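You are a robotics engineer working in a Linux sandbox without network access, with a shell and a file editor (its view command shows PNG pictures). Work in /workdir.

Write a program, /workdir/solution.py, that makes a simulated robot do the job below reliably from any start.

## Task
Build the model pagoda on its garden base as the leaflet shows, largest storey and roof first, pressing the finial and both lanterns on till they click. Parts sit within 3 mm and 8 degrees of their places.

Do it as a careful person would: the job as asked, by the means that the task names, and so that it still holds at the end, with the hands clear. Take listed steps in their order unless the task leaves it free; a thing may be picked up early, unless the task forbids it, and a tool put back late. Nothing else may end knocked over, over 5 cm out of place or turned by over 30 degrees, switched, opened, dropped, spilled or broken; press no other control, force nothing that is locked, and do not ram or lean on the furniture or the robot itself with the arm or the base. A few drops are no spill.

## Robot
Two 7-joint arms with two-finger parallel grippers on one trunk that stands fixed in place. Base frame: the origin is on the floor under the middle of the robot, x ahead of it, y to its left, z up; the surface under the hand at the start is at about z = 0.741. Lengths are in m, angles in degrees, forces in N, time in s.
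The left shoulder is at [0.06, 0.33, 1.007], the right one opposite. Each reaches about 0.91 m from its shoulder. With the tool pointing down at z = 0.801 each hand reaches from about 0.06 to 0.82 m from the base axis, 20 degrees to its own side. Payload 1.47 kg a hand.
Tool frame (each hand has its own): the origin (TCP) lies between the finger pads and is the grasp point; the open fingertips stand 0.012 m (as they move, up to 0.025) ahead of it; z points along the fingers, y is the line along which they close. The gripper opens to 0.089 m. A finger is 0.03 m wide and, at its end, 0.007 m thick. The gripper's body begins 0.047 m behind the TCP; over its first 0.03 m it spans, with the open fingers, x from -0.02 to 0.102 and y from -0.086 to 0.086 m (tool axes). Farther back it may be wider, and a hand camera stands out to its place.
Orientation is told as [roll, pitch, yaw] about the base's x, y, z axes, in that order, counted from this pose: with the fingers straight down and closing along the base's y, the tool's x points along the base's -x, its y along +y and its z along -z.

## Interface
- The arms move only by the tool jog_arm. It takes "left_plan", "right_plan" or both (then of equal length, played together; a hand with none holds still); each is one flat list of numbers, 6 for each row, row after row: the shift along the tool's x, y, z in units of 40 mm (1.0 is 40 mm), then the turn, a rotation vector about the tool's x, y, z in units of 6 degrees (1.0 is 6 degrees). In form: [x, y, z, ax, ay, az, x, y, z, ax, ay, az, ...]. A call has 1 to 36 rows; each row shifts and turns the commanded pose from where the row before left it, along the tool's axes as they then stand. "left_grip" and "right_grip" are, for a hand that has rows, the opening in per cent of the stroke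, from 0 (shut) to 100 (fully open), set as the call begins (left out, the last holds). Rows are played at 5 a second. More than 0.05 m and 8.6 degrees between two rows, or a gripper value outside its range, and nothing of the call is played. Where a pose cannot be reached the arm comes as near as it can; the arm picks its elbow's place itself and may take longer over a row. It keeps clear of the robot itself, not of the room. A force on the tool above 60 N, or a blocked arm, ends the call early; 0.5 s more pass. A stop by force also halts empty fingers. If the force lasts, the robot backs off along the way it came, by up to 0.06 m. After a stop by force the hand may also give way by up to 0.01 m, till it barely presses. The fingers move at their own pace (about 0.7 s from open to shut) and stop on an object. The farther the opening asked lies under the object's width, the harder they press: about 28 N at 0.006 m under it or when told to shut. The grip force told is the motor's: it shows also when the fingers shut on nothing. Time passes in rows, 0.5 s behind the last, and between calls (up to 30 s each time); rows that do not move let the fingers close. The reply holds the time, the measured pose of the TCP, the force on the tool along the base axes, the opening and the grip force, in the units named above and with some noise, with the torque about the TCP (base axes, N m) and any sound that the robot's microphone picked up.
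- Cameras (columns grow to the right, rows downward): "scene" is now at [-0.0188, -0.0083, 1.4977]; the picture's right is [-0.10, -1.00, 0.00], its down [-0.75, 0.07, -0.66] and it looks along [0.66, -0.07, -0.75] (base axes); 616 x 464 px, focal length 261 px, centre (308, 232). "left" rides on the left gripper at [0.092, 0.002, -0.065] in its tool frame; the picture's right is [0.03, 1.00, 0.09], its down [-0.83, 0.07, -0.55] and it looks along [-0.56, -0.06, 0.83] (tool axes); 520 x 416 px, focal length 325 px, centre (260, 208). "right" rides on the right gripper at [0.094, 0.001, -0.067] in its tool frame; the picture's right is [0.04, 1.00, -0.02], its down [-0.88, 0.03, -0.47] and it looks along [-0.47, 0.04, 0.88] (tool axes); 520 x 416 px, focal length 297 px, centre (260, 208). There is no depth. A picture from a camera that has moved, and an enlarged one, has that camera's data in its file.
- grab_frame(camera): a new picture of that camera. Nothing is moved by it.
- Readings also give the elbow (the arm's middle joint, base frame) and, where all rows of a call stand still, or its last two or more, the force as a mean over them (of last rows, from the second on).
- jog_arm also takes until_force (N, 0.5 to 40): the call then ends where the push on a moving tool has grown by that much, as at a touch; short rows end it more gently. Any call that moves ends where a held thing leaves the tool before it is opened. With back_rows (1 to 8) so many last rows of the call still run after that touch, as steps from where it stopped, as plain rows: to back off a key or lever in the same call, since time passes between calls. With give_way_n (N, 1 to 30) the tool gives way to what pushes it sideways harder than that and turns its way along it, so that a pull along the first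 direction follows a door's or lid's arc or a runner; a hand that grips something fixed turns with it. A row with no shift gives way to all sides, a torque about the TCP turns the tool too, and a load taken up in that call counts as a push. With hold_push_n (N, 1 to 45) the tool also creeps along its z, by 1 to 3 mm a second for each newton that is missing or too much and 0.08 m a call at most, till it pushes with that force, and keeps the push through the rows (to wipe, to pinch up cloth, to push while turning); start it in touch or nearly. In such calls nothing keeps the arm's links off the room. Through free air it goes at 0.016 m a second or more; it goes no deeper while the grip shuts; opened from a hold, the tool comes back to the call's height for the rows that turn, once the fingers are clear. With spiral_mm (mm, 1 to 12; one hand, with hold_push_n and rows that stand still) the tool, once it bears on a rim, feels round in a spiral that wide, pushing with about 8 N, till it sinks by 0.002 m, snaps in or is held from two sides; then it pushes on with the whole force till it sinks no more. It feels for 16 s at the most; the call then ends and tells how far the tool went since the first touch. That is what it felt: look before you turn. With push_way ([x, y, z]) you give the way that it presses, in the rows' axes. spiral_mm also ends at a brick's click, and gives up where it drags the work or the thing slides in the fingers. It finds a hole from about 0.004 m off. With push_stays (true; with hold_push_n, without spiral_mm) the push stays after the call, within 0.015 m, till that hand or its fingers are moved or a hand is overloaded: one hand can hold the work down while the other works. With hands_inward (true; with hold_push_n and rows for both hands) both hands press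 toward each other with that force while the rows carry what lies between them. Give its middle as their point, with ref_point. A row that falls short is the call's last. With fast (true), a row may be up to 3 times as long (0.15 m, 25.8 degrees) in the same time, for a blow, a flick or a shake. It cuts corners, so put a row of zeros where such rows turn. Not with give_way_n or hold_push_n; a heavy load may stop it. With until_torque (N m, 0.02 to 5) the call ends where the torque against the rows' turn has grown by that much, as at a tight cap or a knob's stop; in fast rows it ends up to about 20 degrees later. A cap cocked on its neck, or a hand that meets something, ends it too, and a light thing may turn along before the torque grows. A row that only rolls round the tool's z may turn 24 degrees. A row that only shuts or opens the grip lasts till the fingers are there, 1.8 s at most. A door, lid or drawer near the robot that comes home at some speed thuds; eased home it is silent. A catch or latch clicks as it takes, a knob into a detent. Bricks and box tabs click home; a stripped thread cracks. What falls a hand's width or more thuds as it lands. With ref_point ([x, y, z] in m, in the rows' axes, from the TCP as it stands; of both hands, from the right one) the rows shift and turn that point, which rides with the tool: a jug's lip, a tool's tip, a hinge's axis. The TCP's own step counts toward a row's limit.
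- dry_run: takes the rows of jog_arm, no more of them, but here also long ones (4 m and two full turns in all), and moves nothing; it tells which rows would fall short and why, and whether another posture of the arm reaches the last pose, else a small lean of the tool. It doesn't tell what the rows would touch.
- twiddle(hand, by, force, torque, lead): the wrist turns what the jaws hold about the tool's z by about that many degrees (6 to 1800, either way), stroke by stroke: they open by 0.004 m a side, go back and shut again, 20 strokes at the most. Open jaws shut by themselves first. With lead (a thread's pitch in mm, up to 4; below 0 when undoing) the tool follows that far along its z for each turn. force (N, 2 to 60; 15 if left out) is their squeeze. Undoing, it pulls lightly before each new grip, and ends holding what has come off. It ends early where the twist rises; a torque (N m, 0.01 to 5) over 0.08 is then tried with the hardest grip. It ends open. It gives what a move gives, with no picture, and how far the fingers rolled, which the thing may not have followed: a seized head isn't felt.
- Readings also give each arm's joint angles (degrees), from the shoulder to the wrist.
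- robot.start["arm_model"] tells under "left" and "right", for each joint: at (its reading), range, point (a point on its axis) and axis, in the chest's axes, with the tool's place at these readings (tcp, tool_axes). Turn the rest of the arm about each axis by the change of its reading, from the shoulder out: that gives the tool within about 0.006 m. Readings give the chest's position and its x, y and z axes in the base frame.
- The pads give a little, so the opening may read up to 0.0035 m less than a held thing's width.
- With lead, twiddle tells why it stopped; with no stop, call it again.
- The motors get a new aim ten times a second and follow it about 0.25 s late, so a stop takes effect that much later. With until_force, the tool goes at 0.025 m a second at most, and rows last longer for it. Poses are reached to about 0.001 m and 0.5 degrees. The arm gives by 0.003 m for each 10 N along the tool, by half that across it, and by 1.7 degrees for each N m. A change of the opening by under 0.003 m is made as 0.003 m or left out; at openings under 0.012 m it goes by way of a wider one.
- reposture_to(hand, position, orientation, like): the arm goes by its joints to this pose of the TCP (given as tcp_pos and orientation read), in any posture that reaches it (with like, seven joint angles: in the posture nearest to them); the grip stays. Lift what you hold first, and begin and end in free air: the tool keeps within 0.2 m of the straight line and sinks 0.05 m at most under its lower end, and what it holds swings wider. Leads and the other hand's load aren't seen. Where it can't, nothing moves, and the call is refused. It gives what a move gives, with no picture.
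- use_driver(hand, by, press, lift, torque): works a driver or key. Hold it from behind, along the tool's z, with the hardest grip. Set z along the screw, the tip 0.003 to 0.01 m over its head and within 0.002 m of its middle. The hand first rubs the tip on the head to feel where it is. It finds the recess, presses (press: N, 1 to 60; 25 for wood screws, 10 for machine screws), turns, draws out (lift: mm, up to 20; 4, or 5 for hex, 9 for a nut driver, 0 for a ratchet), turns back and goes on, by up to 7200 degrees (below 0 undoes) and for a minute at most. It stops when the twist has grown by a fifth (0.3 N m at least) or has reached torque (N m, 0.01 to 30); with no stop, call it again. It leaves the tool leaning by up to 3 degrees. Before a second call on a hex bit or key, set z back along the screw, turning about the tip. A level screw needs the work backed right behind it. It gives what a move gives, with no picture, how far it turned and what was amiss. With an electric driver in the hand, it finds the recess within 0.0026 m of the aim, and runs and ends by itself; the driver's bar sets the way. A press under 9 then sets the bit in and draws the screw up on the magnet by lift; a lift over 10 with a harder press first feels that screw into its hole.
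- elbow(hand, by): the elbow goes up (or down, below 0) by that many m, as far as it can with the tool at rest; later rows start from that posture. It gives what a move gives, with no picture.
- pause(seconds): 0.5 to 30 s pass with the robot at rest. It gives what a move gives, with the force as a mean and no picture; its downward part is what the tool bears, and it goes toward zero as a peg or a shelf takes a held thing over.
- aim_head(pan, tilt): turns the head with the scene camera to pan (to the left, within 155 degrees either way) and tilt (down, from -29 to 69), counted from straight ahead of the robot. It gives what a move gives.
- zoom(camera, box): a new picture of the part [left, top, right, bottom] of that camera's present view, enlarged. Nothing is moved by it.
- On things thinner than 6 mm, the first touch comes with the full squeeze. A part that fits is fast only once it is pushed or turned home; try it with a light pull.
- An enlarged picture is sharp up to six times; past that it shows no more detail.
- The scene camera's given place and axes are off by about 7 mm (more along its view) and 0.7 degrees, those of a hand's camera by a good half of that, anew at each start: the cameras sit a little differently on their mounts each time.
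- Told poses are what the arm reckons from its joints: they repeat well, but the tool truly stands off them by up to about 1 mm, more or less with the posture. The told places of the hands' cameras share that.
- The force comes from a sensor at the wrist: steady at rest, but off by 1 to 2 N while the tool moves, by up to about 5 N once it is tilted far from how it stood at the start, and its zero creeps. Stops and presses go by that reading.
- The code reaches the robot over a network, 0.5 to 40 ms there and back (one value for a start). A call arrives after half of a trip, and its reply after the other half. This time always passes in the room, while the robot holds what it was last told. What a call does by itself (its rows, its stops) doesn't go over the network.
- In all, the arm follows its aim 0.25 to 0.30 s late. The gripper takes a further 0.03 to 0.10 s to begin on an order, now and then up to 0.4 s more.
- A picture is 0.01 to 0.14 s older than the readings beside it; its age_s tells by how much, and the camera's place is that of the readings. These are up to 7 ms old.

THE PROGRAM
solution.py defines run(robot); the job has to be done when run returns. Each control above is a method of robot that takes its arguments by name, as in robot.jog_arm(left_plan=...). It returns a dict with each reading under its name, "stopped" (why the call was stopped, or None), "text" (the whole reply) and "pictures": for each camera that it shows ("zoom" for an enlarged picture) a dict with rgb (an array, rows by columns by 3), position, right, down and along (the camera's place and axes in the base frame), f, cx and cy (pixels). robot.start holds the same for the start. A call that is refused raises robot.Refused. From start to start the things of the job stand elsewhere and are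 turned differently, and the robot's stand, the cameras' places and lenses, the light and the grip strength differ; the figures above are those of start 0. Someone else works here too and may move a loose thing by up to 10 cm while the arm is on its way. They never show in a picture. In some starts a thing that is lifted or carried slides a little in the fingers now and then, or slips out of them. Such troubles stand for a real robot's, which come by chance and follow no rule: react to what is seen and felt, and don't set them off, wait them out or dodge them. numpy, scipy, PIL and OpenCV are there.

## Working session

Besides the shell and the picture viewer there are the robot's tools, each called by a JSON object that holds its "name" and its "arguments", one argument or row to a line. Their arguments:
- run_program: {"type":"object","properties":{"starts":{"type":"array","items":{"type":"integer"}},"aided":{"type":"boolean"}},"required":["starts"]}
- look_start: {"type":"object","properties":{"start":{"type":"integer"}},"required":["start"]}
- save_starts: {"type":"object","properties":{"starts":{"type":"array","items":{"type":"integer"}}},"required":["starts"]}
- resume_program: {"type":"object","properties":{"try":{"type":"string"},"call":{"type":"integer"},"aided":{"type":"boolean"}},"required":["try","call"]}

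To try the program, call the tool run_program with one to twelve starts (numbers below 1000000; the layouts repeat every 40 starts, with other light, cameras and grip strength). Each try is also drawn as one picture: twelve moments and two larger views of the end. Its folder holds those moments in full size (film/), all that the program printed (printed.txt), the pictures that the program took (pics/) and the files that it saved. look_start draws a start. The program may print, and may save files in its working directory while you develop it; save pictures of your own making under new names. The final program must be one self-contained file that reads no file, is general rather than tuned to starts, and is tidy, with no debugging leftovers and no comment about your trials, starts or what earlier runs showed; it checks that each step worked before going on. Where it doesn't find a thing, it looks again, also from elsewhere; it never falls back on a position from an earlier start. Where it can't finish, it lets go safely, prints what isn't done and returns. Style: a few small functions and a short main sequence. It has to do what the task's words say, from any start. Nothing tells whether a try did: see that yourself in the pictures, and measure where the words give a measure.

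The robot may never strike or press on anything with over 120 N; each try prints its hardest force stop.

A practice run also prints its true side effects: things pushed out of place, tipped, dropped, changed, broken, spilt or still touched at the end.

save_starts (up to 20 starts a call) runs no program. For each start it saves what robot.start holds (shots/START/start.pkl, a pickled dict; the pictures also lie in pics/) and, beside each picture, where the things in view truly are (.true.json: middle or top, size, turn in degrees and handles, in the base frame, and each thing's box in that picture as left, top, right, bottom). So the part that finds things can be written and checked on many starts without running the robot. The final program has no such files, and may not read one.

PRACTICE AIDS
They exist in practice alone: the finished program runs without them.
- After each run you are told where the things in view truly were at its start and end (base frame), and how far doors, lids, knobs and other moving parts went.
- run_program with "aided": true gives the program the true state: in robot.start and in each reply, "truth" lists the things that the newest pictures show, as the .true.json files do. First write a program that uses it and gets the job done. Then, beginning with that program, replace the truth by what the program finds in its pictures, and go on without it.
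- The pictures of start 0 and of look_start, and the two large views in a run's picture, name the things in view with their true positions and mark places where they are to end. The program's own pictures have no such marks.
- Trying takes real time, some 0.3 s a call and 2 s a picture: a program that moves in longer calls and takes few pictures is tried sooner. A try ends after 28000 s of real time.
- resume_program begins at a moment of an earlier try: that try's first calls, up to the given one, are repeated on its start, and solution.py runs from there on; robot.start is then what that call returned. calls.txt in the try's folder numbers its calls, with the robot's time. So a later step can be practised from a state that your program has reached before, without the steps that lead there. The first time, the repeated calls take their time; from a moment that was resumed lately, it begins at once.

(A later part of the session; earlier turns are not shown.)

```bash
cd /workdir && cat src/h_look.py && cat src/g_survey.py
```

```text
# ---------------------------------------------------------------- looking closely

def vantage(arm, points, subjects, across=(), keep_off=()):
    """Takes the hand to where its camera sees the points clearly: from above, or across other lines of sight."""
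    centre = (points.min(0) + points.max(0)) / 2
    poses = [arm.looking_at(centre, attitude(arm.outward(centre) + heading, tilt) @ turn("z", roll), distance, -8)
             for distance in (0.17, 0.23, 0.3, 0.4) for heading in range(-60, 61, 30) for tilt in range(0, 101, 20)
             for roll in (0, -60, 60)]
    screens = box_faces(np.concatenate([arm.other.boxes()] + [thing.pose @ thing.boxes for thing in arm.rig.standing()
                                                              if thing not in subjects]))

    def worth(pose):
        eye = pose @ arm.mount
        sight, seen = centre - eye[:3, 3], apply(inverse(eye), points[::1 + len(points) // 60])
        clear = first_hit(apply(inverse(eye), screens), seen / seen[:, 2:])[0] > seen[:, 2] - 8 * MM
        slant = min([min(np.sin(np.radians(angle(sight, line))), 0.94) for line in across] or [-unit(sight)[2] ** 3])
        return (clear.mean() + 0.02) * slant / (np.linalg.norm(sight) + 0.25 + 0.0006 * apart(pose, arm.pose)[1])

    best = sorted(((worth(pose), pose) for pose in arm.within_reach(poses, keep_off)), key=first)[-20:]
    for _, pose in sorted(best, key=lambda one: -one[0] * (0.15 + max(arm.headroom(one[1]), -10 * MM)))[:8]:
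        with contextlib.suppress(Trouble):
            return arm.travel(pose)
    raise Trouble(f"the {arm.hand} camera cannot get a view of the {subjects[0].name}")


def share_in_view(rig, thing, view):
    points = thing.points()
    return (view.inside(view.project(points)) & seen_from(view, points, covers_of(view, thing, rig.things), 5 * MM)).mean()


def presence(rig, part, camera, whole):
    """How well a camera's present view bears a part out at its place; in doubt, an enlarged one decides."""
    (focus, radius), spreads = part.handle(), (2, 2, 1, 1, 1, 4)
    score = settle(rig, part.at(part.pose), [whole], spreads) * (radius > 12 * whole.pixel_size(focus))
    if score < FAINT:
        view = camera.close_up(whole, focus, radius + 10 * MM)
        score = max(score, settle(rig, part.at(part.pose), [view], spreads))
        SNAP('presence', [view], [part], rig)
    DBG('  presence', camera.name, part.name, score) if score < FAINT or camera is rig.head else 0
    return score


def check_neighbours(rig, part, camera, whole):
    """Forgets the place of any loose part near this one that the view should show there but does not."""
    for other in rig.loose():
        near = other is not part and np.linalg.norm((other.centre() - part.centre())[:2]) < 0.17
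        if near and share_in_view(rig, other, whole) > 0.8 and presence(rig, other, camera, whole) < ABSENT:
            DBG('gone', other.name)
            rig.forget(other)


def track(rig, part, views, pivot, spreads):
    """Fits a part that may have slid or swung a little about a pivot's y; tells how well the views bear it out."""
    size, sway = min(part.radius / 25, 1.2 * MM), min(4, 0.25 / part.radius)
    poses = [pivot @ turn("y", k * sway) @ inverse(pivot) @ part.pose for k in sorted(range(-5, 6), key=abs)]
    offsets = ball(12 * size, size, spreads[1] * MM)[:, (0, 2, 1)] @ pivot[:3, :3].T
    rival = part.at(match(part, views, poses, offsets, size, rig.things)[1])
    scores = [settle(rig, thing, views, spreads, pivot=pivot) for thing in (part, rival)]
    if scores[1] > scores[0] + 0.04:
        DBG('  jumped', scores)
        part.pose = rival.pose
    return max(scores)


def nearer_arm(rig, part):
    return min(rig.arms, key=lambda arm: np.linalg.norm(arm.home[:3, 3] - part.centre()))


def likeliest(rig, part, views):
    """The score and the pose at which close views best show a part: resting, or else askew, or else tumbled."""
    def best():
        return max(((score * plausibility(rig, part, pose), pose) for score, pose in finds), key=first)

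    rivals = [part.at(part.pose), part.at(guess(rig, part, views, under(rig, part))[1])]
    finds = [(settle(rig, rival, views), rival.pose) for rival in rivals]
    if best()[0] < SURE:
        finds += [guess_askew(rig, part, views, pose) for _, pose in finds]
    if best()[0] < SURE:
        finds.append(guess_tumbled(rig, part, views, part.pose))
        DBG('  askew', finds)
    return best()


def likeliest_pillar(rig, part, views, wholes):
    """The score and the pose at which close and whole views best show the pillar."""
    finds = [(track(rig, part, views + wholes, frame(part.handle()[0]), (2, 2, 3, 1, 1, 1)), part.pose)]
    if not upright(part):
        rivals = [part.at(pose) for _, pose in guess_fallen_pillar(rig, part, wholes)]
        finds += [(settle(rig, rival, views + wholes, (3, 3, 3, 2, 2, 2)), rival.pose) for rival in rivals]
        DBG('  pillar', finds)
    return max(((score * plausibility(rig, part, pose), pose) for score, pose in finds), key=first)


def true_leaflet(rig, part):
    """Notes that the leaflet stands farther back than it was taken to, if a part would else reach through its sheet."""
    x, y, z = apply(inverse(rig.leaflet.pose @ LEAFLET_LEAN), part.points()).T
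    if x.min() < 0:
        depth = x[(np.abs(y) < rig.leaflet.mesh.high[1] - 10 * MM) & (z > 0)].max(initial=0)
        rig.leaflet.pose = rig.leaflet.pose @ shift(min(depth, 8 * MM))


def inspect(rig, part):
    """Finds just how a loose part lies, from two close views."""
    arm = nearer_arm(rig, part)
    arm.other.retire()
    supposed = part.at(part.pose)
    wholes, views, (focus, radius), across = [], [], part.handle(), [part.pose[:3, 2]] * int(part.long)
    for _ in range(2):
        vantage(arm, part.points()[np.linalg.norm(part.points() - focus, axis=1) < radius + MM], [part], across)
        wholes.append(arm.camera.whole())
        views.append(arm.camera.close_up(wholes[-1], focus, radius + 15 * MM))
        across.append(focus - views[-1].pose[:3, 3])
        if len(views) == 1:
            check_neighbours(rig, part, arm.camera, wholes[0])
    score, part.pose = likeliest_pillar(rig, part, views, wholes) if part.long else likeliest(rig, part, views)
    if part.shape.period == ROUND:
        part.pose = frame(part.pose[:3, 3]) @ pointing(part.pose[:3, 2])
    DBG('inspect', part.name, score, part.pose)
    SNAP('inspect', views, [part], rig)
    if score < FAINT:
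        part.pose = supposed.pose
        rig.forget(part)
        rig.doubted.append(supposed)
    else:
        true_leaflet(rig, part)
# ---------------------------------------------------------------- finding the parts

ABSENT, FAINT, SURE = 0.2, 0.26, 0.42      # scores of a match


def on_mat(mat, points, margin=5 * MM):
    return (np.abs(apply(inverse(mat.pose), points))[..., :2] < mat.mesh.high[:2] - margin).all(-1)


def step_under(base, points):
    """How high the garden base's ground or plinth stands under each point."""
    within = [(np.abs(apply(np.linalg.inv(base.pose @ step), points))[:, :2] < 1).all(1) for step in base.boxes[:2]]
    return (np.transpose(within) * 2 * base.boxes[:2, 2, 3]).max(1, keepdims=True)


def under(rig, thing):
    return np.r_[thing.centre()[:2], rig.mat.pose[2, 3]]


def upright(thing):
    return angle(thing.pose[:3, 2], UP) < 8


def hint(rig, part, views, tried):
    """The spot over which the part's colour stands out most, leaving out what is known or was tried."""
    total, seen, step = 0, 0, 2 * MM
    for view in map(copy.copy, views):
        view.rgb = view.rgb.copy()
        for thing in rig.standing():
            cv2.fillConvexPoly(view.rgb, cv2.convexHull(np.int32(view.project(thing.points()).clip(-9999, 9999))), 0)
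        rgb, points = plan_view(view, rig.base.pose @ shift(z=4 * MM), (-0.205, 0.1), (-0.64, 0.64), step)
        shown, tints = rgb.any(2), hues(view, rgb)[..., :2]
        desk = np.median(np.r_[tints[5:22][shown[5:22]], [(0.25, -0.27)]], 0)
        unlike_desk = 1 - np.exp(-((tints - desk) ** 2).sum(2) / 0.2 ** 2)
        total, seen = total + likeness(view, rgb, [part.shape.colour])[..., 0] * unlike_desk * shown, seen + shown
    spread = 0.3 * min(part.radius, 0.05) / step
    near, along = (cv2.GaussianBlur(total / (seen + 0.5), (0, 0), k * spread, sigmaY=spread) for k in (1, 5))
    contrast = (near - 0.9 * along) * (1.2 + on_mat(rig.mat, points, -5 * MM))
    for spot in tried:
        contrast[np.linalg.norm((points - spot)[..., :2], axis=2) < 0.8 * part.radius] = 0
    return points.reshape(-1, 3)[contrast.argmax()] - UP * 4 * MM


def resting(part, spot, yaw, rest):
    """The pose of a part that rests with its centre over a spot."""
    pose = turn("z", yaw) @ rest @ frame(-part.middle)
    return frame(spot - UP * apply(pose, part.mesh.points)[:, 2].min()) @ pose


def unlike_yaws(part, rest, step):
    """Turns about the vertical, in such steps, at each of which a resting part looks different."""
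    return np.arange(0, 360 if rest[2, 2] < 1 else 1 if part.shape.period == ROUND else part.shape.period, step)


def settle(rig, part, views, spreads=(3, 3, 3, 6, 6, 6), without=(), pivot=None):
    """Fits a part to the views and tells how well they bear it out."""
    others = [thing for thing in rig.things if thing not in without]
    pivot = frame(part.centre()) if pivot is None else pivot
    return certainty(part, fit([(part, pivot, spreads)], views, others), others)


def guess(rig, part, views, spot, without=()):
    """The score and the pose at which the views best show a part resting near a spot."""
    size = min(part.radius / 22, 3 * MM)
    others, flat = [thing for thing in rig.things if thing not in without], ball(0.85 * part.radius, size)
    offsets = np.concatenate([flat + UP * step_under(rig.base, spot + flat)]
                             + [flat[~on_mat(rig.mat, spot + flat)] - UP * drop * MM for drop in (3.5, 7)])
    rough, fine = [], []
    for rest in part.shape.rests:
        for _, yaws in itertools.groupby(unlike_yaws(part, rest, 200 * size / part.radius), lambda yaw: yaw // 90):
            rough.append(match(part, views, [resting(part, spot, yaw, rest) for yaw in yaws], offsets, size, others))
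    rivals = [part.at(pose) for score, pose in rough if score > 0.8 * max(rough, key=first)[0]]
    rivals += [part.at(rival.pose @ shift(z=SHAFT * part.mm) @ turn("x", 180)) for rival in rivals if part.long and rival.pose[2, 2] < 0.5]
    for rival in rivals:
        spreads = (3, 3, 0.5, 0.2, 0.2, 6) if on_mat(rig.mat, rival.centre()) else (3, 3, 2, 5, 5, 6)
        fine.append((settle(rig, rival, views, spreads, without), rival.pose))
    return max(fine, key=first)


def guess_askew(rig, part, views, pose, without=()):
    """The score and the pose at which the views best show a part lying at any slant and height near a pose."""
    found, others = part.at(pose), [thing for thing in rig.things if thing not in without]
    for sway, size in ((15, part.radius / 16), (6, part.radius / 30)):
        poses = [about(found, twist(np.radians([0, 0, 0, *turns]))) for turns in ball(2.3 * sway, sway, 2 * sway)]
        offsets = ball(0.6 * sway * size, size, 0.6 * sway * size)
        found.pose = match(found, views, poses, offsets, min(size, 4 * MM), others)[1]
    return 0.9 * settle(rig, found, views, without=without), found.pose


def guess_tumbled(rig, part, views, pose, without=()):
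    """The score and the pose at which the views best show a part lying in any attitude near a pose."""
    size, others, rough = part.radius / 14, [thing for thing in rig.things if thing not in without], []
    centre = apply(pose, part.middle) + 2 * size * UP
    for tilt in range(10, 180, 20):
        headings = np.linspace(0, 360, int(18 * np.sin(np.radians(tilt))) + 1, endpoint=False)
        poses = [frame(centre) @ turn("z", heading) @ turn("y", tilt) @ turn("z", spin) @ frame(-part.middle)
                 for heading in headings for spin in unlike_yaws(part, np.eye(4), 18)]
        rough.append(match(part, views, poses, ball(8.5 * size, size, 5.5 * size), min(size, 4 * MM), others))
    seeds = [pose] + [seed for _, seed in sorted(rough, key=first)[-2:]]
    return max((guess_askew(rig, part, views, seed, without) for seed in seeds), key=first)


def shaft_gauge(part, views):
    """A function that tells, for pairs of ends, how clearly the views show both edges of the pillar between them."""
    tables = [np.float16(cv2.dilate(edge_strengths(view.tones), np.ones((3, 3)))) for view in views]

    def clarity(ends):
        points, axes, total, count = np.linspace(ends[:, 0], ends[:, 1], 10, axis=1), unit(np.diff(ends, axis=1)), 0.0, 4
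        for view, table in zip(views, tables):
            run = view.project(points + axes * MM) - view.project(points)
            way = np.round(np.arctan2(run[..., 0], -run[..., 1]) / np.pi * WAYS).astype(int) % WAYS
            aside = unit(np.cross(axes, points - view.pose[:3, 3])) * part.mesh.high[0]
            pixels = np.round(view.project([points + aside, points - aside])).astype(int)
            inside, (u, v) = view.inside(pixels).all(0), np.moveaxis(pixels.clip(0, view.size - 1), -1, 0)
            total, count = total + (np.sqrt(table[v, u, way].prod(0, float)) * inside).sum(1), count + inside.sum(1)
        return total / count

    return clarity


def guess_upright_pillar(rig, part, views):
    """The score and the pose at which the views best show the pillar standing up."""
    feet = rig.holder.pose[:3, 3] + ball(0.14, 1.5 * MM)
    foot = feet[shaft_gauge(part, views)(feet[:, None] + np.outer((40, 190), UP) * part.mm).argmax()]
    found = part.at(frame(foot - UP * 7 * MM * (not on_mat(rig.mat, foot, 0))))
    return settle(rig, found, views, (2, 2, 1, 0.5, 0.5, 1)), found.pose


def wooden_bars(view):
    """Rays through both ends of the longest narrow, wood-coloured bars in a view."""
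    warmth = cv2.morphologyEx(cv2.blur(view.tones[..., 0] - view.tones[..., 2], (3, 3)), cv2.MORPH_TOPHAT, np.ones((21, 21)))
    marks = np.uint8((warmth > 14) & (likeness(view, cv2.blur(view.rgb, (3, 3)), ["wood"])[..., 0] > 0.3))
    lines = cv2.HoughLinesP(cv2.erode(marks, np.ones((5, 5))), 1, 0.005, 40, minLineLength=60, maxLineGap=50)
    MARK(marks, lines)
    ends = np.reshape([] if lines is None else lines, (-1, 2, 2))
    return view.rays(ends[np.argsort(np.linalg.norm(ends[:, 0] - ends[:, 1], axis=1))[-12:]])


def rods(rig, views):
    """Pairs of ends over the desk: where the bars of two views meet, or where one would lie flat."""
    bars = [(view.pose[:3, 3], rays) for view in views for rays in wooden_bars(view)]
    planes = [(rig.mat.pose[:3, 3] + UP * height * MM, UP) for height in (-2, 5, 18)]
    planes += [(eye, np.cross(*rays)) for eye, rays in bars]
    ends = np.reshape([eye + rays * ((spot - eye) @ normal / (rays @ normal + 1e-12))[:, None]
                       for eye, rays in bars for spot, normal in planes], (-1, 2, 3))
    near = (np.abs(ends[..., 2] - rig.mat.pose[2, 3] - 0.13) < 0.14) & on_mat(rig.mat, ends, -0.25)
    return ends[near.all(1) & (np.abs(np.linalg.norm(ends[:, 0] - ends[:, 1], axis=1) - 0.16) < 0.12)]


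def guess_fallen_pillar(rig, part, views):
    """Scores and poses at which the views may show the pillar lying or leaning."""
    clarity, ends = shaft_gauge(part, views), rods(rig, views)
    worths = clarity(ends) * np.linalg.norm(ends[:, 0] - ends[:, 1], axis=1).clip(0, 0.2) ** 0.5
    for _ in range(3):
        if worths.max(initial=0) == 0:
            return
        middle, axis = ends[worths.argmax()].mean(0), unit(np.subtract(*ends[worths.argmax()]))
        worths[np.linalg.norm(np.cross(ends - middle, axis), axis=2).max(1) < 15 * MM] = 0
        good = middle + (np.linspace(-70, 70, 40)[:, None, None] + [[-90], [90]]) * MM * axis
        for spread in (4, 3, 2, 1.5, 1, 0.5):
            tried = (good + RANDOM.normal(size=(100, *good.shape)) * spread * MM).reshape(-1, 2, 3)
            tried = tried.mean(1, keepdims=True) + unit(np.diff(tried, axis=1)) * [[-90], [90]] * MM
            good = tried[np.argsort(-clarity(tried))[:len(good)]]
        for a, b in (good[0], good[0][::-1]):
            poses = [frame((a + b) / 2) @ pointing(b - a) @ shift(z=-along * MM) for along in range(30, 200, 4)]
            found = part.at(match(part, views, poses, np.zeros((1, 3)), 1.2 * MM, rig.things)[1])
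            yield settle(rig, found, views, (3, 3, 3, 2, 2, 2)), found.pose


def plausibility(rig, part, pose):
    """Less than 1 if a part at this pose would have its core within the desk, the leaflet or the model's lower parts,
    or if the pillar would not rest on anything."""
    nest, half = (part, places(rig)[part].support), 0.5 if part.long else 0.2 * part.radius / MM
    solid = [rig.desk, rig.mat, rig.leaflet, rig.holder, rig.base]
    solid += [thing for thing in rig.built if thing not in nest and not thing.long]
    core = frame(part.at(pose).handle()[0]) @ box(half, half, 0.5)
    gap = clearances(core[None, None], np.concatenate([thing.pose @ thing.boxes for thing in solid])).min()
    if part.long:
        gap = min(gap + 3 * MM, 22 * MM - abs(part.at(pose).points()[:, 2].min() - rig.mat.pose[2, 3] - 11 * MM))
    return np.interp(gap / MM, (-5, 0), (0.5, 1))


def weighed(rig, part, score, pose):
    """A find; it counts less far from the mat, on the garden base, or where a close look has shown no such part."""
    centre = apply(pose, part.middle)
    doubted = any(old.shape.colour == part.shape.colour and old.radius == part.radius
                  and np.linalg.norm(old.centre() - centre) < 25 * MM for old in rig.doubted)
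    likely = part.long or (on_mat(rig.mat, centre, -0.07) and not step_under(rig.base, [centre]).any())
    return score * plausibility(rig, part, pose) * (1 if likely else 0.8) * (0.75 if doubted else 1), pose, part


def allot(finds, known):
    """Gives each part its likeliest pose, without putting two things in one place; tells the scores."""
    scores = {}
    for score, pose, part in sorted(finds, key=first, reverse=True):
        if part not in scores:
            part.pose = None
            if score > FAINT and all(np.linalg.norm(apply(pose, part.middle) - other.centre())
                                     > 0.35 * (part.radius + other.radius) for other in (*scores, *known)):
                part.pose, scores[part] = pose, score
    return scores


def faint_traces(part, finds):
    """The poses of a part's finds, the likeliest first: one for each spot, and none where another part surely is."""
    taken = [apply(pose, other.middle) for score, pose, other in finds if score > SURE]
    for _, pose, _ in sorted((find for find in finds if find[2] is part), key=first, reverse=True):
        if all(np.linalg.norm(apply(pose, part.middle) - centre) > 0.6 * part.radius for centre in taken):
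            taken.append(apply(pose, part.middle))
            yield pose


def search(rig, wanted, views, thorough):
    """Looks for parts of one colour in the views: where they were last and where the colour shows;
    a thorough search also looks for parts that have tumbled, and for small ones all over the garden base."""
    known, finds, tried = [part for part in rig.parts if part.pose is not None], [], []

    def unsure():
        scores = allot(finds, known)
        return [part for part in wanted if scores.get(part, 0) <= SURE]

    def look_at(spot):
        tried.append(spot)
        finds.extend(weighed(rig, part, *guess(rig, part, views, spot, wanted)) for part in wanted)
        DBG('  seek', spot * 1000, *[(f[2].name, f[1]) for f in [max(finds[-len(wanted):], key=first)]], [f[0] for f in finds[-len(wanted):]])

    for part in wanted:
        if part in rig.last_seen and unsure():
            look_at(under(rig, rig.last_seen[part]))
    for _ in range(len(wanted) + 6):
        if unsure():
            look_at(hint(rig, wanted[-1], views, tried))
    if thorough:
        for part in unsure():
            for pose in itertools.islice(faint_traces(part, finds), 3):
                if part in unsure():
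                    finds.append(weighed(rig, part, *guess_tumbled(rig, part, views, pose, wanted)))
                    DBG('  tumbled', part.name, *finds[-1][:2])
        for x, y in itertools.product(range(-92, 60, 24), range(-60, 61, 24)):
            if any(part.radius < 0.045 for part in unsure()):
                look_at(apply(rig.base.pose, np.array([x, y, 0]) * MM))
    allot(finds, known)


def search_pillar(rig, part, views, thorough):
    """Looks for the pillar standing up; a thorough search also looks for it lying or leaning."""
    finds = [guess_upright_pillar(rig, part, views)]
    if thorough and finds[0][0] < SURE:
        finds += guess_fallen_pillar(rig, part, views)
        spots = [under(rig, part.at(pose)) for _, pose in finds[1::2]]
        for _ in range(4):
            spots.append(hint(rig, part, views, spots))
        finds += [guess(rig, part, views, spot, [part]) for spot in spots]
    DBG('  pillar', [find[0] for find in finds], [weighed(rig, part, *find)[0] for find in finds])
    allot([weighed(rig, part, *find) for find in finds], [])


def overview(arm, spots):
    """Views from high above spots of this arm's half of the mat."""
    mat, views = arm.rig.mat, []
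    arm.other.retire()
    for x, y in spots:
        spot = apply(mat.pose, (x, y * arm.side, 0))
        poses = [arm.looking_at(spot, attitude(bearing(mat.pose[:3, 0]), tilt), distance, -5)
                 for distance in (0.38, 0.42, 0.46, 0.5) for tilt in (40, 50)]
        for pose in arm.within_reach(poses)[:1]:
            arm.travel(pose)
            arm.grip(OPEN)
            views.append(arm.camera.doubled())
    return views


def survey(rig, needed):
    """Looks for the needed part and for newly missing ones, and again from elsewhere while any stays missing."""
    views = []
    for spots in (((0, 0.17), (0, 0.37)), ((-0.08, 0.07), (-0.07, 0.28)), ((0.04, 0.24), (0.02, 0.5))):
        if missing := [part for part in rig.parts if part.pose is None and (part is needed or part not in rig.unfound)]:
            again = bool(views)
            views += [view for arm in rig.arms for view in overview(arm, spots)]
            for kind in (("slate", False), ("orange", False), ("stone", False), ("gold", True), ("gold", False)):
                wanted = [part for part in missing if (part.shape.colour, part.long) == kind]
                if wanted and wanted[0].long:
                    search_pillar(rig, wanted[0], views, again)
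                elif wanted:
                    search(rig, wanted, views, again)
            SNAP('survey', views[-4:], rig.parts, rig)
            DBG('survey', [part.name for part in missing], 'missing', [part.name for part in missing if part.pose is None])
    rig.unfound = [part for part in rig.parts if part.pose is None]
    if needed.pose is None:
        raise Trouble(f"the {needed.name} is not to be found")
```

```bash
cd /workdir && cat src/i_plan.py src/i_rescue.py
```

```text
# ---------------------------------------------------------------- where parts go and how to hold them

HOVER = 25 * MM
PARTING = 60 * MM         # between the hands, before and after one hands a part to the other
AWKWARD, HARD = 6, 8      # costs of a move


@dataclass
class Place:
    """Where a part is to go."""
    support: Thing
    offset: np.ndarray      # the part's pose in the support's frame
    entry: float = 0.0      # how far above that it first meets anything
    guide: Thing = None     # what it meets there, if not the support
    clicks: bool = False
    drop: float = 0.0       # how far above its seat it is let go
    slant: float = 0.0      # how much its way down leans toward the front
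    gap: float = 5 * MM     # how far above the entry it is lined up, so as to be well seen

    def pose(self, height=0.0):
        pose = level(self.support.pose) @ shift(-self.slant * max(0, height - self.entry), 0, height) @ self.offset
        if self.guide:
            pose[:2, 3] += (self.guide.top() - pose[:3, 3])[:2] * np.clip(height / self.entry, 0, 1)
        return pose


def places(rig):
    """The place of each part in the model."""
    base, mm = rig.base, rig.base.mm
    left, right, steps, *tower, pole, cap, spire, tip = rig.parts
    return {left: Place(base, shift(-81.5 * mm, 48 * mm, 13.44 * mm), 5.8 * mm, clicks=True, drop=1.5 * mm),
            right: Place(base, shift(-81.5 * mm, -48 * mm, 13.44 * mm), 5.8 * mm, clicks=True, drop=1.5 * mm),
            steps: Place(base, shift(-47.3 * mm, 0, 9.1 * mm), 3.6 * mm, drop=1 * mm, slant=0.16, gap=HOVER),
            **{part: Place(below, shift(z=below.shape.seat * mm), below.shape.entry * mm)
               for below, part in zip([base] + tower, tower)},
            pole: Place(base, shift(z=13.44 * mm), 209 * mm, tower[-2], drop=2 * mm, gap=HOVER),
            cap: Place(tower[-1], shift(z=tower[-1].shape.seat * mm), 58.5 * mm, pole, drop=7.5 * mm),
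            spire: Place(cap, shift(z=cap.shape.seat * mm), 47 * mm, pole, drop=2.5 * mm),
            tip: Place(spire, shift(z=(spire.shape.seat + 2) * mm), 6.6 * mm, pole, clicks=True, drop=2 * mm)}


def shallowness(inset):
    """The cost of a hold that reaches only so far in from the pads' edges: a slight slide would end it."""
    return np.interp(inset / MM, (2, 9), (1, 0))


class Grips:
    """The ways to hold a part: tool poses in its frame, by turn about its axis and by kind of grip."""

    def __init__(self, part):
        self.part, self.turns, kinds = part, np.arange(0, 360, min(part.shape.period, 180)), []
        for group, (band, pitch) in enumerate(itertools.product(part.shape.bands, range(-140, 141, 10))):
            width, length, low, high = np.array(band[:4]) * part.mm
            spots = np.stack(np.meshgrid(np.linspace(-0.47, 0.47, 15) * length, 0,
                                         np.linspace(-0.47, 0.47, 15) * (high - low)), -1).reshape(-1, 3)
            side, _, ahead = apply(inverse(attitude(0, pitch)), spots).T
            middle = (band[4:] or [np.eye(4)])[0] @ shift(z=(low + high) / 2)
            pads = max(1, max(length, 12 * MM) * (high - low) / (30 * 12 * MM ** 2))
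            for aside, depth in itertools.product(np.arange(-12, 13, 4) * MM, np.r_[-8:0:2, 0:6, 6:19:2] * MM):
                inset = np.minimum(depth - ahead, 15 * MM - np.abs(side - aside))
                cover = np.clip(inset / (3 * MM) - 0.25, 0, 1)
                if cover.max() > 0.5 and cover.mean() * pads > 0.04:
                    weakness = 0.4 / min(cover.mean() * pads, 1) ** 0.8 + abs(cover @ spots[:, 0]) / cover.sum() / 0.01
                    weakness += abs(aside) / 0.05 + ((pitch - 10) / 100) ** 2 + shallowness(inset.max())
                    tool = middle @ attitude(0, pitch) @ shift(aside, 0, depth - fingertips(width))
                    kinds.append((tool, width, weakness, group))
        hands = np.array([tool @ hand_boxes(width + 4 * MM) for tool, width, _, _ in kinds])
        kinds = itertools.compress(kinds, clearances(hands, part.boxes, MM).min(1) > 0.3 * MM)
        tools, self.widths, self.weakness, groups = map(np.array, zip(*kinds))
        self.tools = np.array([turn("z", degrees) @ tools for degrees in self.turns])
        _, self.leaders, self.groups = np.unique(groups, return_index=True, return_inverse=True)

    def costs(self, rig, pose, rise):
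        """How ill each arm, turn and kind of grip suits the part at this pose and up to so far above it."""
        tools, fixed = pose @ self.tools, rig.obstacles([self.part])
        leaders = tools[:, self.leaders].reshape(-1, 4, 4)
        costs = np.array([(arm.effort(leaders, fixed) + arm.effort(shift(z=rise) @ leaders, fixed)) / 2
                          for arm in rig.arms]).reshape(2, len(tools), -1)[..., self.groups]
        turns, kinds = np.nonzero(np.isfinite(costs).any(0))
        costs[:, turns, kinds] += crowding(tools[turns, kinds], self.widths[kinds], 2.5 * MM, fixed)
        return costs


def backed_off(tools, distance):
    """Tool poses after rising so far, at first with the fingers sliding along what lies between them."""
    slide, tools = unit(UP - tools[..., 2:3, 1] * tools[..., :3, 1]), tools.copy()
    tools[..., :3, 3] += UP * distance + (slide - UP) * min(distance, 15 * MM)
    return tools


def gaps_on_the_way(tools, widths, gap, fixed):
    """How near each obstacle is to the hand on its way down to each pose, with the fingers on a part or opened by a gap."""
    hands = np.array([np.concatenate([hand_boxes(round(width + 2 * more, 4)), hand_boxes(round(width, 4))[:2]])
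                      for width, more, _ in np.broadcast(widths, gap, tools[:, 0, 0])]).reshape(-1, 18, 4, 4)
    gaps = np.full((len(tools), len(fixed)), 10 * MM)
    for rise, spare in np.array([(0, 0), (12, 0), (30, 4), (60, 4)]) * MM:
        free = gaps.min(1) > -2 * MM
        moving = backed_off(tools[free], rise)[:, None] @ hands[free]
        gaps[free] = np.minimum(gaps[free], clearances(moving, fixed, 10 * MM + spare) - spare)
    return gaps


def crowding(tools, widths, gap, fixed):
    gaps = gaps_on_the_way(tools, widths, gap, fixed)
    return np.where(gaps.min(1) < 0.3 * MM, np.inf, 1.5 * ((1 - gaps / (10 * MM)) ** 4).sum(1))


@dataclass
class Move:
    """A part's way from where it lies to a place."""
    cost: float
    part: Thing
    arm: Arm
    tool: np.ndarray            # in the part's frame
    width: float
    place: Place = None
    push: np.ndarray = None     # the way of a shove, which has no place
    onward: "Move" = None       # what the other hand does with the part from that place on


def cheapest(moves):
    return min(moves, key=lambda move: move.cost, default=Move(np.inf, None, None, None, 0))


def best_move(rig, grips, pose, taking, leaving, place):
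    """The cheapest grip that serves for both taking a part from a pose and leaving it at a place."""
    turns = grips.turns - grips.turns[:, None]
    unlike = np.where(turns % grips.part.shape.period, np.inf, 0)[..., None]
    moves = []
    for arm, costs in zip(rig.arms, taking[:, :, None] + leaving[:, None] + unlike + grips.weakness):
        take, leave, kind = np.unravel_index(np.argsort(costs, axis=None)[:150], costs.shape)
        ends = np.r_[shift(z=2 * HOVER) @ pose @ grips.tools[take, kind],
                     place.pose(place.entry + HOVER) @ grips.tools[leave, kind]]
        costs = costs[take, leave, kind] + 0.1 * arm.effort(ends, rig.obstacles(rig.parts)).reshape(2, -1).sum(0)
        k = costs.argmin()
        moves.append(Move(costs[k], grips.part, arm, grips.tools[take[k], kind[k]], grips.widths[kind[k]],
                          replace(place, offset=place.offset @ turn("z", turns[take[k], leave[k]]))))
    return cheapest(moves)


def free_spots(rig, part, shunned=()):
    """Up to three spots of the mat, in its frame, where a part has room to rest."""
    spots = np.stack(np.meshgrid(np.arange(-0.08, 0.081, 0.02), np.arange(-0.34, 0.341, 0.02), 0), -1).reshape(-1, 3)
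    posts = np.array([rig.mat.pose @ frame(spot) @ box(1, 1, (5, 100)) for spot in spots])[:, None]
    room = clearances(posts, np.array([*rig.obstacles([rig.desk, rig.mat]), *shunned]), 0.09).min(1) - np.abs(spots) @ (0.1, 0.03, 0)
    for _ in range(3):
        spot = spots[room.argmax()]
        if room.max() > 0.8 * min(part.radius, 0.075):
            yield spot
        room[np.linalg.norm(spots - spot, axis=1) < 0.08] = -1


def best_hook(rig, part, arm):
    """How an arm can pinch an upturned roof between its hole and its eave, with the fingers' corners."""
    hole, depth, fixed = part.shape.hole * part.mm, 7.3 * part.mm, rig.obstacles([part])
    width = part.mesh.high[1] - hole
    pinches = np.array([turn("z", side) @ shift(-depth / np.tan(np.radians(2 * pitch)), half * (hole + width / 2), depth)
                        @ turn("y", pitch) @ shift(15 * MM * np.sign(pitch), 0, -fingertips(width))
                        for side in range(0, 360, 90) for half in (-1, 1) for pitch in (-35, 45)])
    tools = part.pose @ pinches
    costs = arm.effort(tools, fixed) + arm.effort(shift(z=2 * HOVER) @ tools, fixed) + crowding(tools, width, 3 * MM, fixed)
    return Move(costs.min() + apart(arm.home, part.pose)[0], part, arm, pinches[costs.argmin()], width)


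def best_hand_over(rig, grips, arm, leaving, place):
    """How this arm can lift an upturned roof and pass it to the other one, which leaves it at its place."""
    move, fixed = best_hook(rig, grips.part, arm), rig.obstacles([grips.part])
    leave, kind = np.unravel_index((leaving + grips.weakness).argmin(), leaving.shape)
    meetings = np.array([shift(0.47, 0, rig.mat.pose[2, 3] + 0.3) @ turn("z", yaw * arm.side) @ turn("x", tilt * arm.side)
                         @ turn("z", spin) for yaw in (-60, -30, 0, 30) for tilt in (45, 65, 85) for spin in range(0, 360, 15)])

    def effort(either, tool, away):
        return sum(either.effort(meetings @ shift(z=z) @ tool, fixed) for z in (0, away))

    costs = effort(arm, move.tool, -PARTING) + [effort(arm.other, tool, PARTING) for tool in grips.tools[:, kind]]
    costs += crowding(meetings @ shift(z=-PARTING) @ move.tool, move.width, 5 * MM, fixed)
    take, k = np.unravel_index(costs.argmin(), costs.shape)
    place = replace(place, offset=place.offset @ turn("z", grips.turns[leave] - grips.turns[take]))
    DBG('  hand over', arm.hand, move.cost, costs.min(), leaving[leave, kind], k)
    return replace(move, cost=move.cost + costs.min() + leaving[leave, kind],
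                   place=Place(rig.mat, inverse(rig.mat.pose) @ meetings[k]),
                   onward=Move(0, grips.part, arm.other, grips.tools[take, kind], grips.widths[kind], place))


def plan(rig, part, place):
    """The next move toward getting a part to its place: straight there, by way of the other hand,
    or by way of the mat and a better grip."""
    grips = Grips(part)
    leaving = grips.costs(rig, place.pose(place.drop), place.entry + HOVER)
    if part.shape.hole and part.pose[2, 2] < 0:
        return cheapest(best_hand_over(rig, grips, arm, costs, place) for arm, costs in zip(rig.arms, leaving[::-1]))
    taking = grips.costs(rig, part.pose, 2 * HOVER)
    moves = [best_move(rig, grips, part.pose, taking, leaving, place)]
    DBG('  plan', part.name, moves[0].cost, (taking + grips.weakness).min((1, 2)), (leaving + grips.weakness).min((1, 2)))
    if moves[0].cost > AWKWARD and np.isfinite(taking).any() and not part.long:
        for spot, rest in itertools.product(free_spots(rig, part), part.shape.rests[:2]):
            for yaw in unlike_yaws(part, rest, 90):
                stop = Place(rig.mat, resting(part, spot, yaw, rest))
                resting_there = grips.costs(rig, stop.pose(), 2 * HOVER)
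                moves.append(best_move(rig, grips, part.pose, taking, resting_there, stop))
                moves[-1].cost += best_move(rig, grips, stop.pose(), resting_there, leaving, place).cost
                DBG('  via', stop.pose(), moves[-1].cost)
    return cheapest(moves)


def plan_press(rig, part):
    """How the edges of the fingers, a little apart, can bear on both sides of a part's point."""
    width, fixed = 6.5 * part.mm, rig.obstacles([part])
    ways = list(itertools.product(range(0, 360, 15), (0, 90, -90), (0, 10, -10, 20, -20)))
    tools = np.array([frame(part.top()) @ attitude(heading, tilt + lean)
                      @ shift(15 * MM * np.sign(tilt), 0, 12 * MM * bool(tilt) - fingertips(width))
                      for heading, tilt, lean in ways])
    costs = [arm.effort(tools, fixed) + arm.effort(shift(z=2 * HOVER) @ tools, fixed) for arm in rig.arms]
    costs += crowding(shift(z=-6 * MM) @ tools, width, 4 * MM, fixed) + np.abs(ways) @ (0, 0.003, 0.05)
    arm, k = np.unravel_index(costs.argmin(), costs.shape)
    DBG('  press plan', arm, ways[k], costs.min())
    if np.isinf(costs.min()):
        raise Trouble(f"there is no room to press the {part.name}")
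    return Move(costs.min(), part, rig.arms[arm], inverse(part.pose) @ tools[k], width)
# ---------------------------------------------------------------- getting parts out of tight spots

STRIDE = 9 * MM


def by_trial(point, judge):
    """The best of many tool poses with the point between the fingertips, after some rounds of small changes to the good
    ones. The judge tells which of them it keeps, with the room that each leaves, its cost and one more finding."""
    draws, tip = RANDOM.uniform((0, -35, -45, -13, -5, 2), (360, 75, 45, 13, 5, 8), (8000, 6)), shift(z=fingertips(0))
    tools = [frame(point) @ attitude(heading, tilt) @ turn("x", roll) @ frame(np.array(inside) * MM) @ inverse(tip)
             for heading, tilt, roll, *inside in draws]
    for spread in (2, 1.5, 1.2, 0.9, 0.6, 0.4, 0.2, 0):
        tools, room, costs, findings = judge(np.array(tools))
        costs = costs + np.interp(room / MM, (-50, 1, 4), (102, 1, 0))
        k, *_ = order = np.argsort(costs)
        good = order[np.sort(np.unique(np.round(3 * tools[order, :3, :2]), axis=0, return_index=True)[1])[:int(10 + 60 * spread)]]
        best = costs[k] if room[k] > 0.3 * MM else np.inf, tools[k], findings[k]
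        changes = RANDOM.normal(size=(len(good), 25, 6)) * np.repeat([MM, 0.05], 3) * spread * (np.arange(25) > 0)[:, None]
        tools = [tool @ tip @ twist(change) @ inverse(tip) for tool, some in zip(tools[good], changes) for change in some]
    DBG('  trial', best[0], 'room', room[k] * 1000, findings[k] * 1000)
    return best


def best_pinch(rig, part, fixed):
    """Any hold, at two nearly opposite points, that will do to lift a part from among these obstacles."""
    arm, points = nearer_arm(rig, part), np.linspace(*part.points()[part.mesh.edges.T], 16).reshape(-1, 3)
    points = points[np.unique(np.round(points / (1.3 * MM)), axis=0, return_index=True)[1]]

    def centred(tool):
        x, y, z = apply(inverse(tool), points).T
        inset = np.minimum(15 * MM - np.abs(x), fingertips(min(np.ptp(y), OPEN)) - z)
        low, high = y[inset > -MM].min(initial=-MM), y[inset > -MM].max(initial=MM)
        a, b = ((inset > 1.8 * MM) & (np.abs(y - end) < 0.3 * MM) for end in (low, high))
        skew = np.hypot(x[a, None] - x[b], z[a, None] - z[b]).min(initial=1) / (high - low) + (high - low > OPEN - 15 * MM)
        depth = min(inset[a].max(initial=0), inset[b].max(initial=0))
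        return skew, depth, tool @ shift(y=(low + high) / 2), min(high - low, OPEN)

    def judge(tools):
        holds = sorted(map(centred, tools), key=first)
        skews, depths, tools, widths = map(np.array, zip(holds[0], *(hold for hold in holds if hold[0] < 0.3)))
        costs = arm.effort(tools, fixed) + 4 * skews + shallowness(depths)
        return tools, gaps_on_the_way(tools, widths, 2 * MM, fixed).min(1), costs, widths

    cost, tool, width = by_trial(part.centre(), judge)
    return Move(cost, part, arm, inverse(part.pose) @ tool, width)


def plan_fetch(rig, part, shunned=()):
    """How to lift a part out of a tight spot and lay it down on a free one."""
    move, fixed = best_pinch(rig, part, rig.obstacles([part])), rig.obstacles([part])
    spins = np.array([turn("z", spin) for spin in range(0, 360, part.shape.period)])
    rest = max(part.shape.rests, key=lambda rest: (rest[2] @ spins @ part.pose[2]).max())
    stops = [Place(rig.mat, resting(part, spot, yaw, rest) @ spin, drop=drop * MM)
             for spot in free_spots(rig, part, shunned) for yaw in range(0, 360, 30) for drop in (0, 2, 5)
             for spin in (spins if rest[2, 2] < 1 else spins[:1])]
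    stops = [stop for stop in stops if not part.long or on_mat(rig.mat, part.at(stop.pose()).points()).all()]
    if not stops:
        return cheapest([])
    tools = np.array([stop.pose(stop.drop) for stop in stops]) @ move.tool
    costs = move.arm.effort(tools, fixed) + crowding(tools, move.width, 4 * MM, fixed) + [stop.drop / (2 * MM) for stop in stops]
    if part.long:
        room = clearances(np.array([stop.pose() @ part.boxes for stop in stops]), rig.obstacles([part, rig.mat, rig.desk]), 0.1)
        costs += np.interp(room.min(1), (0, 10 * MM, 0.1), (1000, 10, 0))
    costs += [apart(stop.pose(), part.pose)[1] / 400 + abs(stop.offset[1, 2]) for stop in stops]
    return replace(move, cost=move.cost + 0.1 * costs.min(), place=stops[costs.argmin()])


def plan_clearing(rig, part):
    """How to lay aside the loose part that is most in the way of getting at this one."""
    others = [other for other in rig.loose() if other is not part and not other.long]
    wish = best_pinch(rig, part, rig.obstacles([part, *others]))
    tool = part.pose @ wish.tool
    gap, other = min([(gaps_on_the_way(tool[None], wish.width, 2 * MM, other.pose @ other.boxes).min(), other)
                      for other in others], key=first, default=(1, None))
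    if gap > 2 * MM:
        return cheapest([])
    move = plan_fetch(rig, other, tool @ hand_boxes(wish.width))
    return replace(move, cost=move.cost + wish.cost + 1)


def gains_along(rig, part, way):
    """How much nearer a part comes to more room with each stride that it can slide this way."""
    fixed, floor = rig.obstacles([part]), rig.mat.pose[2, 3]
    tops, strides = fixed[:, 2, 3] + np.abs(fixed[:, 2, :3]).sum(1), np.array([frame(way * k * STRIDE) for k in range(10)])
    gaps, spots = clearances(strides[:, None] @ part.pose @ part.boxes, fixed, 0.12), part.centre() + strides[:, :3, 3]
    free = (gaps > np.minimum(gaps[0], 4 * MM) - 1.5 * MM)[:, tops > part.centre()[2] - 4 * MM].all(1)
    free &= apply(inverse(rig.mat.pose), spots)[:, 0] > (-0.07 if way[0] < 0.2 else -1)
    near = np.clip(1 - gaps / np.clip(2 * (tops - floor), 0.02, 0.12), 0, 1)[:, tops > floor + MM]
    cramped = (near ** 2).sum(1) + 0.2 * ~on_mat(rig.mat, spots, 0)
    counts = 1 + np.flatnonzero(np.logical_and.accumulate(free[1:]))
    return np.maximum.accumulate(((cramped[0] - cramped[counts]) / counts)[::-1])[::-1] * counts


def best_shove(rig, part, way, gains):
    """How the shut fingers can come down behind a part and shove it this way, and how far."""
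    arm, fixed = nearer_arm(rig, part), rig.obstacles([part])

    def judge(tools):
        x, y, z = ((part.centre() - tools[:, None, :3, 3]) @ tools[:, :3, :3])[:, 0].T
        tools = tools[(np.abs(x) < 13.5 * MM) & (np.abs(y) < 5.5 * MM) & (z < fingertips(0) - 1.5 * MM)]
        starts, touching = frame(way * ((part.points() - part.centre()) @ way).min()) @ tools, np.ones(len(tools), bool)
        while touching.any():
            starts[touching] = frame(-way * 2.5 * MM) @ starts[touching]
            touching[touching] = gaps_on_the_way(starts[touching], 0, 0, part.pose @ part.boxes).min(1) < 0.5 * MM
        rooms = np.tile(gaps_on_the_way(starts, 0, 0, fixed).min(1), (len(gains), 1))
        for k in range(len(gains)):
            going = rooms[k] > (-5 * MM if k < 2 else 0)
            moved = frame(way * (k + 1) * STRIDE) @ starts[going, None] @ hand_boxes(0)
            rooms[k:, going] = np.minimum(rooms[k, going], clearances(moved, fixed, 4 * MM).min(1))
        last = np.maximum((rooms > MM).sum(0) - 1, 1)
        costs = 0.8 + 0.4 / np.maximum(gains[last], 0.01) + arm.effort(tools, fixed)
        return tools, rooms[last, range(len(last))], costs, np.c_[(starts - tools)[:, :3, 3] @ way, (last + 1) * STRIDE]

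    cost, tool, (start, length) = by_trial(part.centre(), judge)
    return Move(cost, part, arm, inverse(part.pose) @ frame(way * start) @ tool, 0, push=way * length)


def plan_nudge(rig, part):
    """The best shove along any of a few unlike ways that promise a part more room."""
    ways, moves = [(rig.mat.pose @ turn("z", degrees))[:3, 0] for degrees in range(0, 360, 15)], []
    for way, gains in sorted(((way, gains_along(rig, part, way)) for way in ways), key=lambda one: -one[1].max(initial=0)):
        if gains[1:].max(initial=0) > 0.1 and len(moves) < 3 and all(angle(way, move.push) > 50 for move in moves):
            moves.append(best_shove(rig, part, way, gains))
    return cheapest(moves)


def plan_rescue(rig, part, mishaps):
    """The next move toward freeing a part; the more often gripping it went wrong, the sooner one that lies low is shoved."""
    moves = [plan_fetch(rig, part)]
    moves[0].cost += mishaps
    if moves[0].cost > 1.6 and not part.long:
        moves.append(plan_clearing(rig, part))
        if part.points()[:, 2].min() < rig.base.top()[2] + 3 * MM:
            moves.append(plan_nudge(rig, part))
    DBG('  rescue', [move.cost for move in moves])
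    return cheapest(moves)
```

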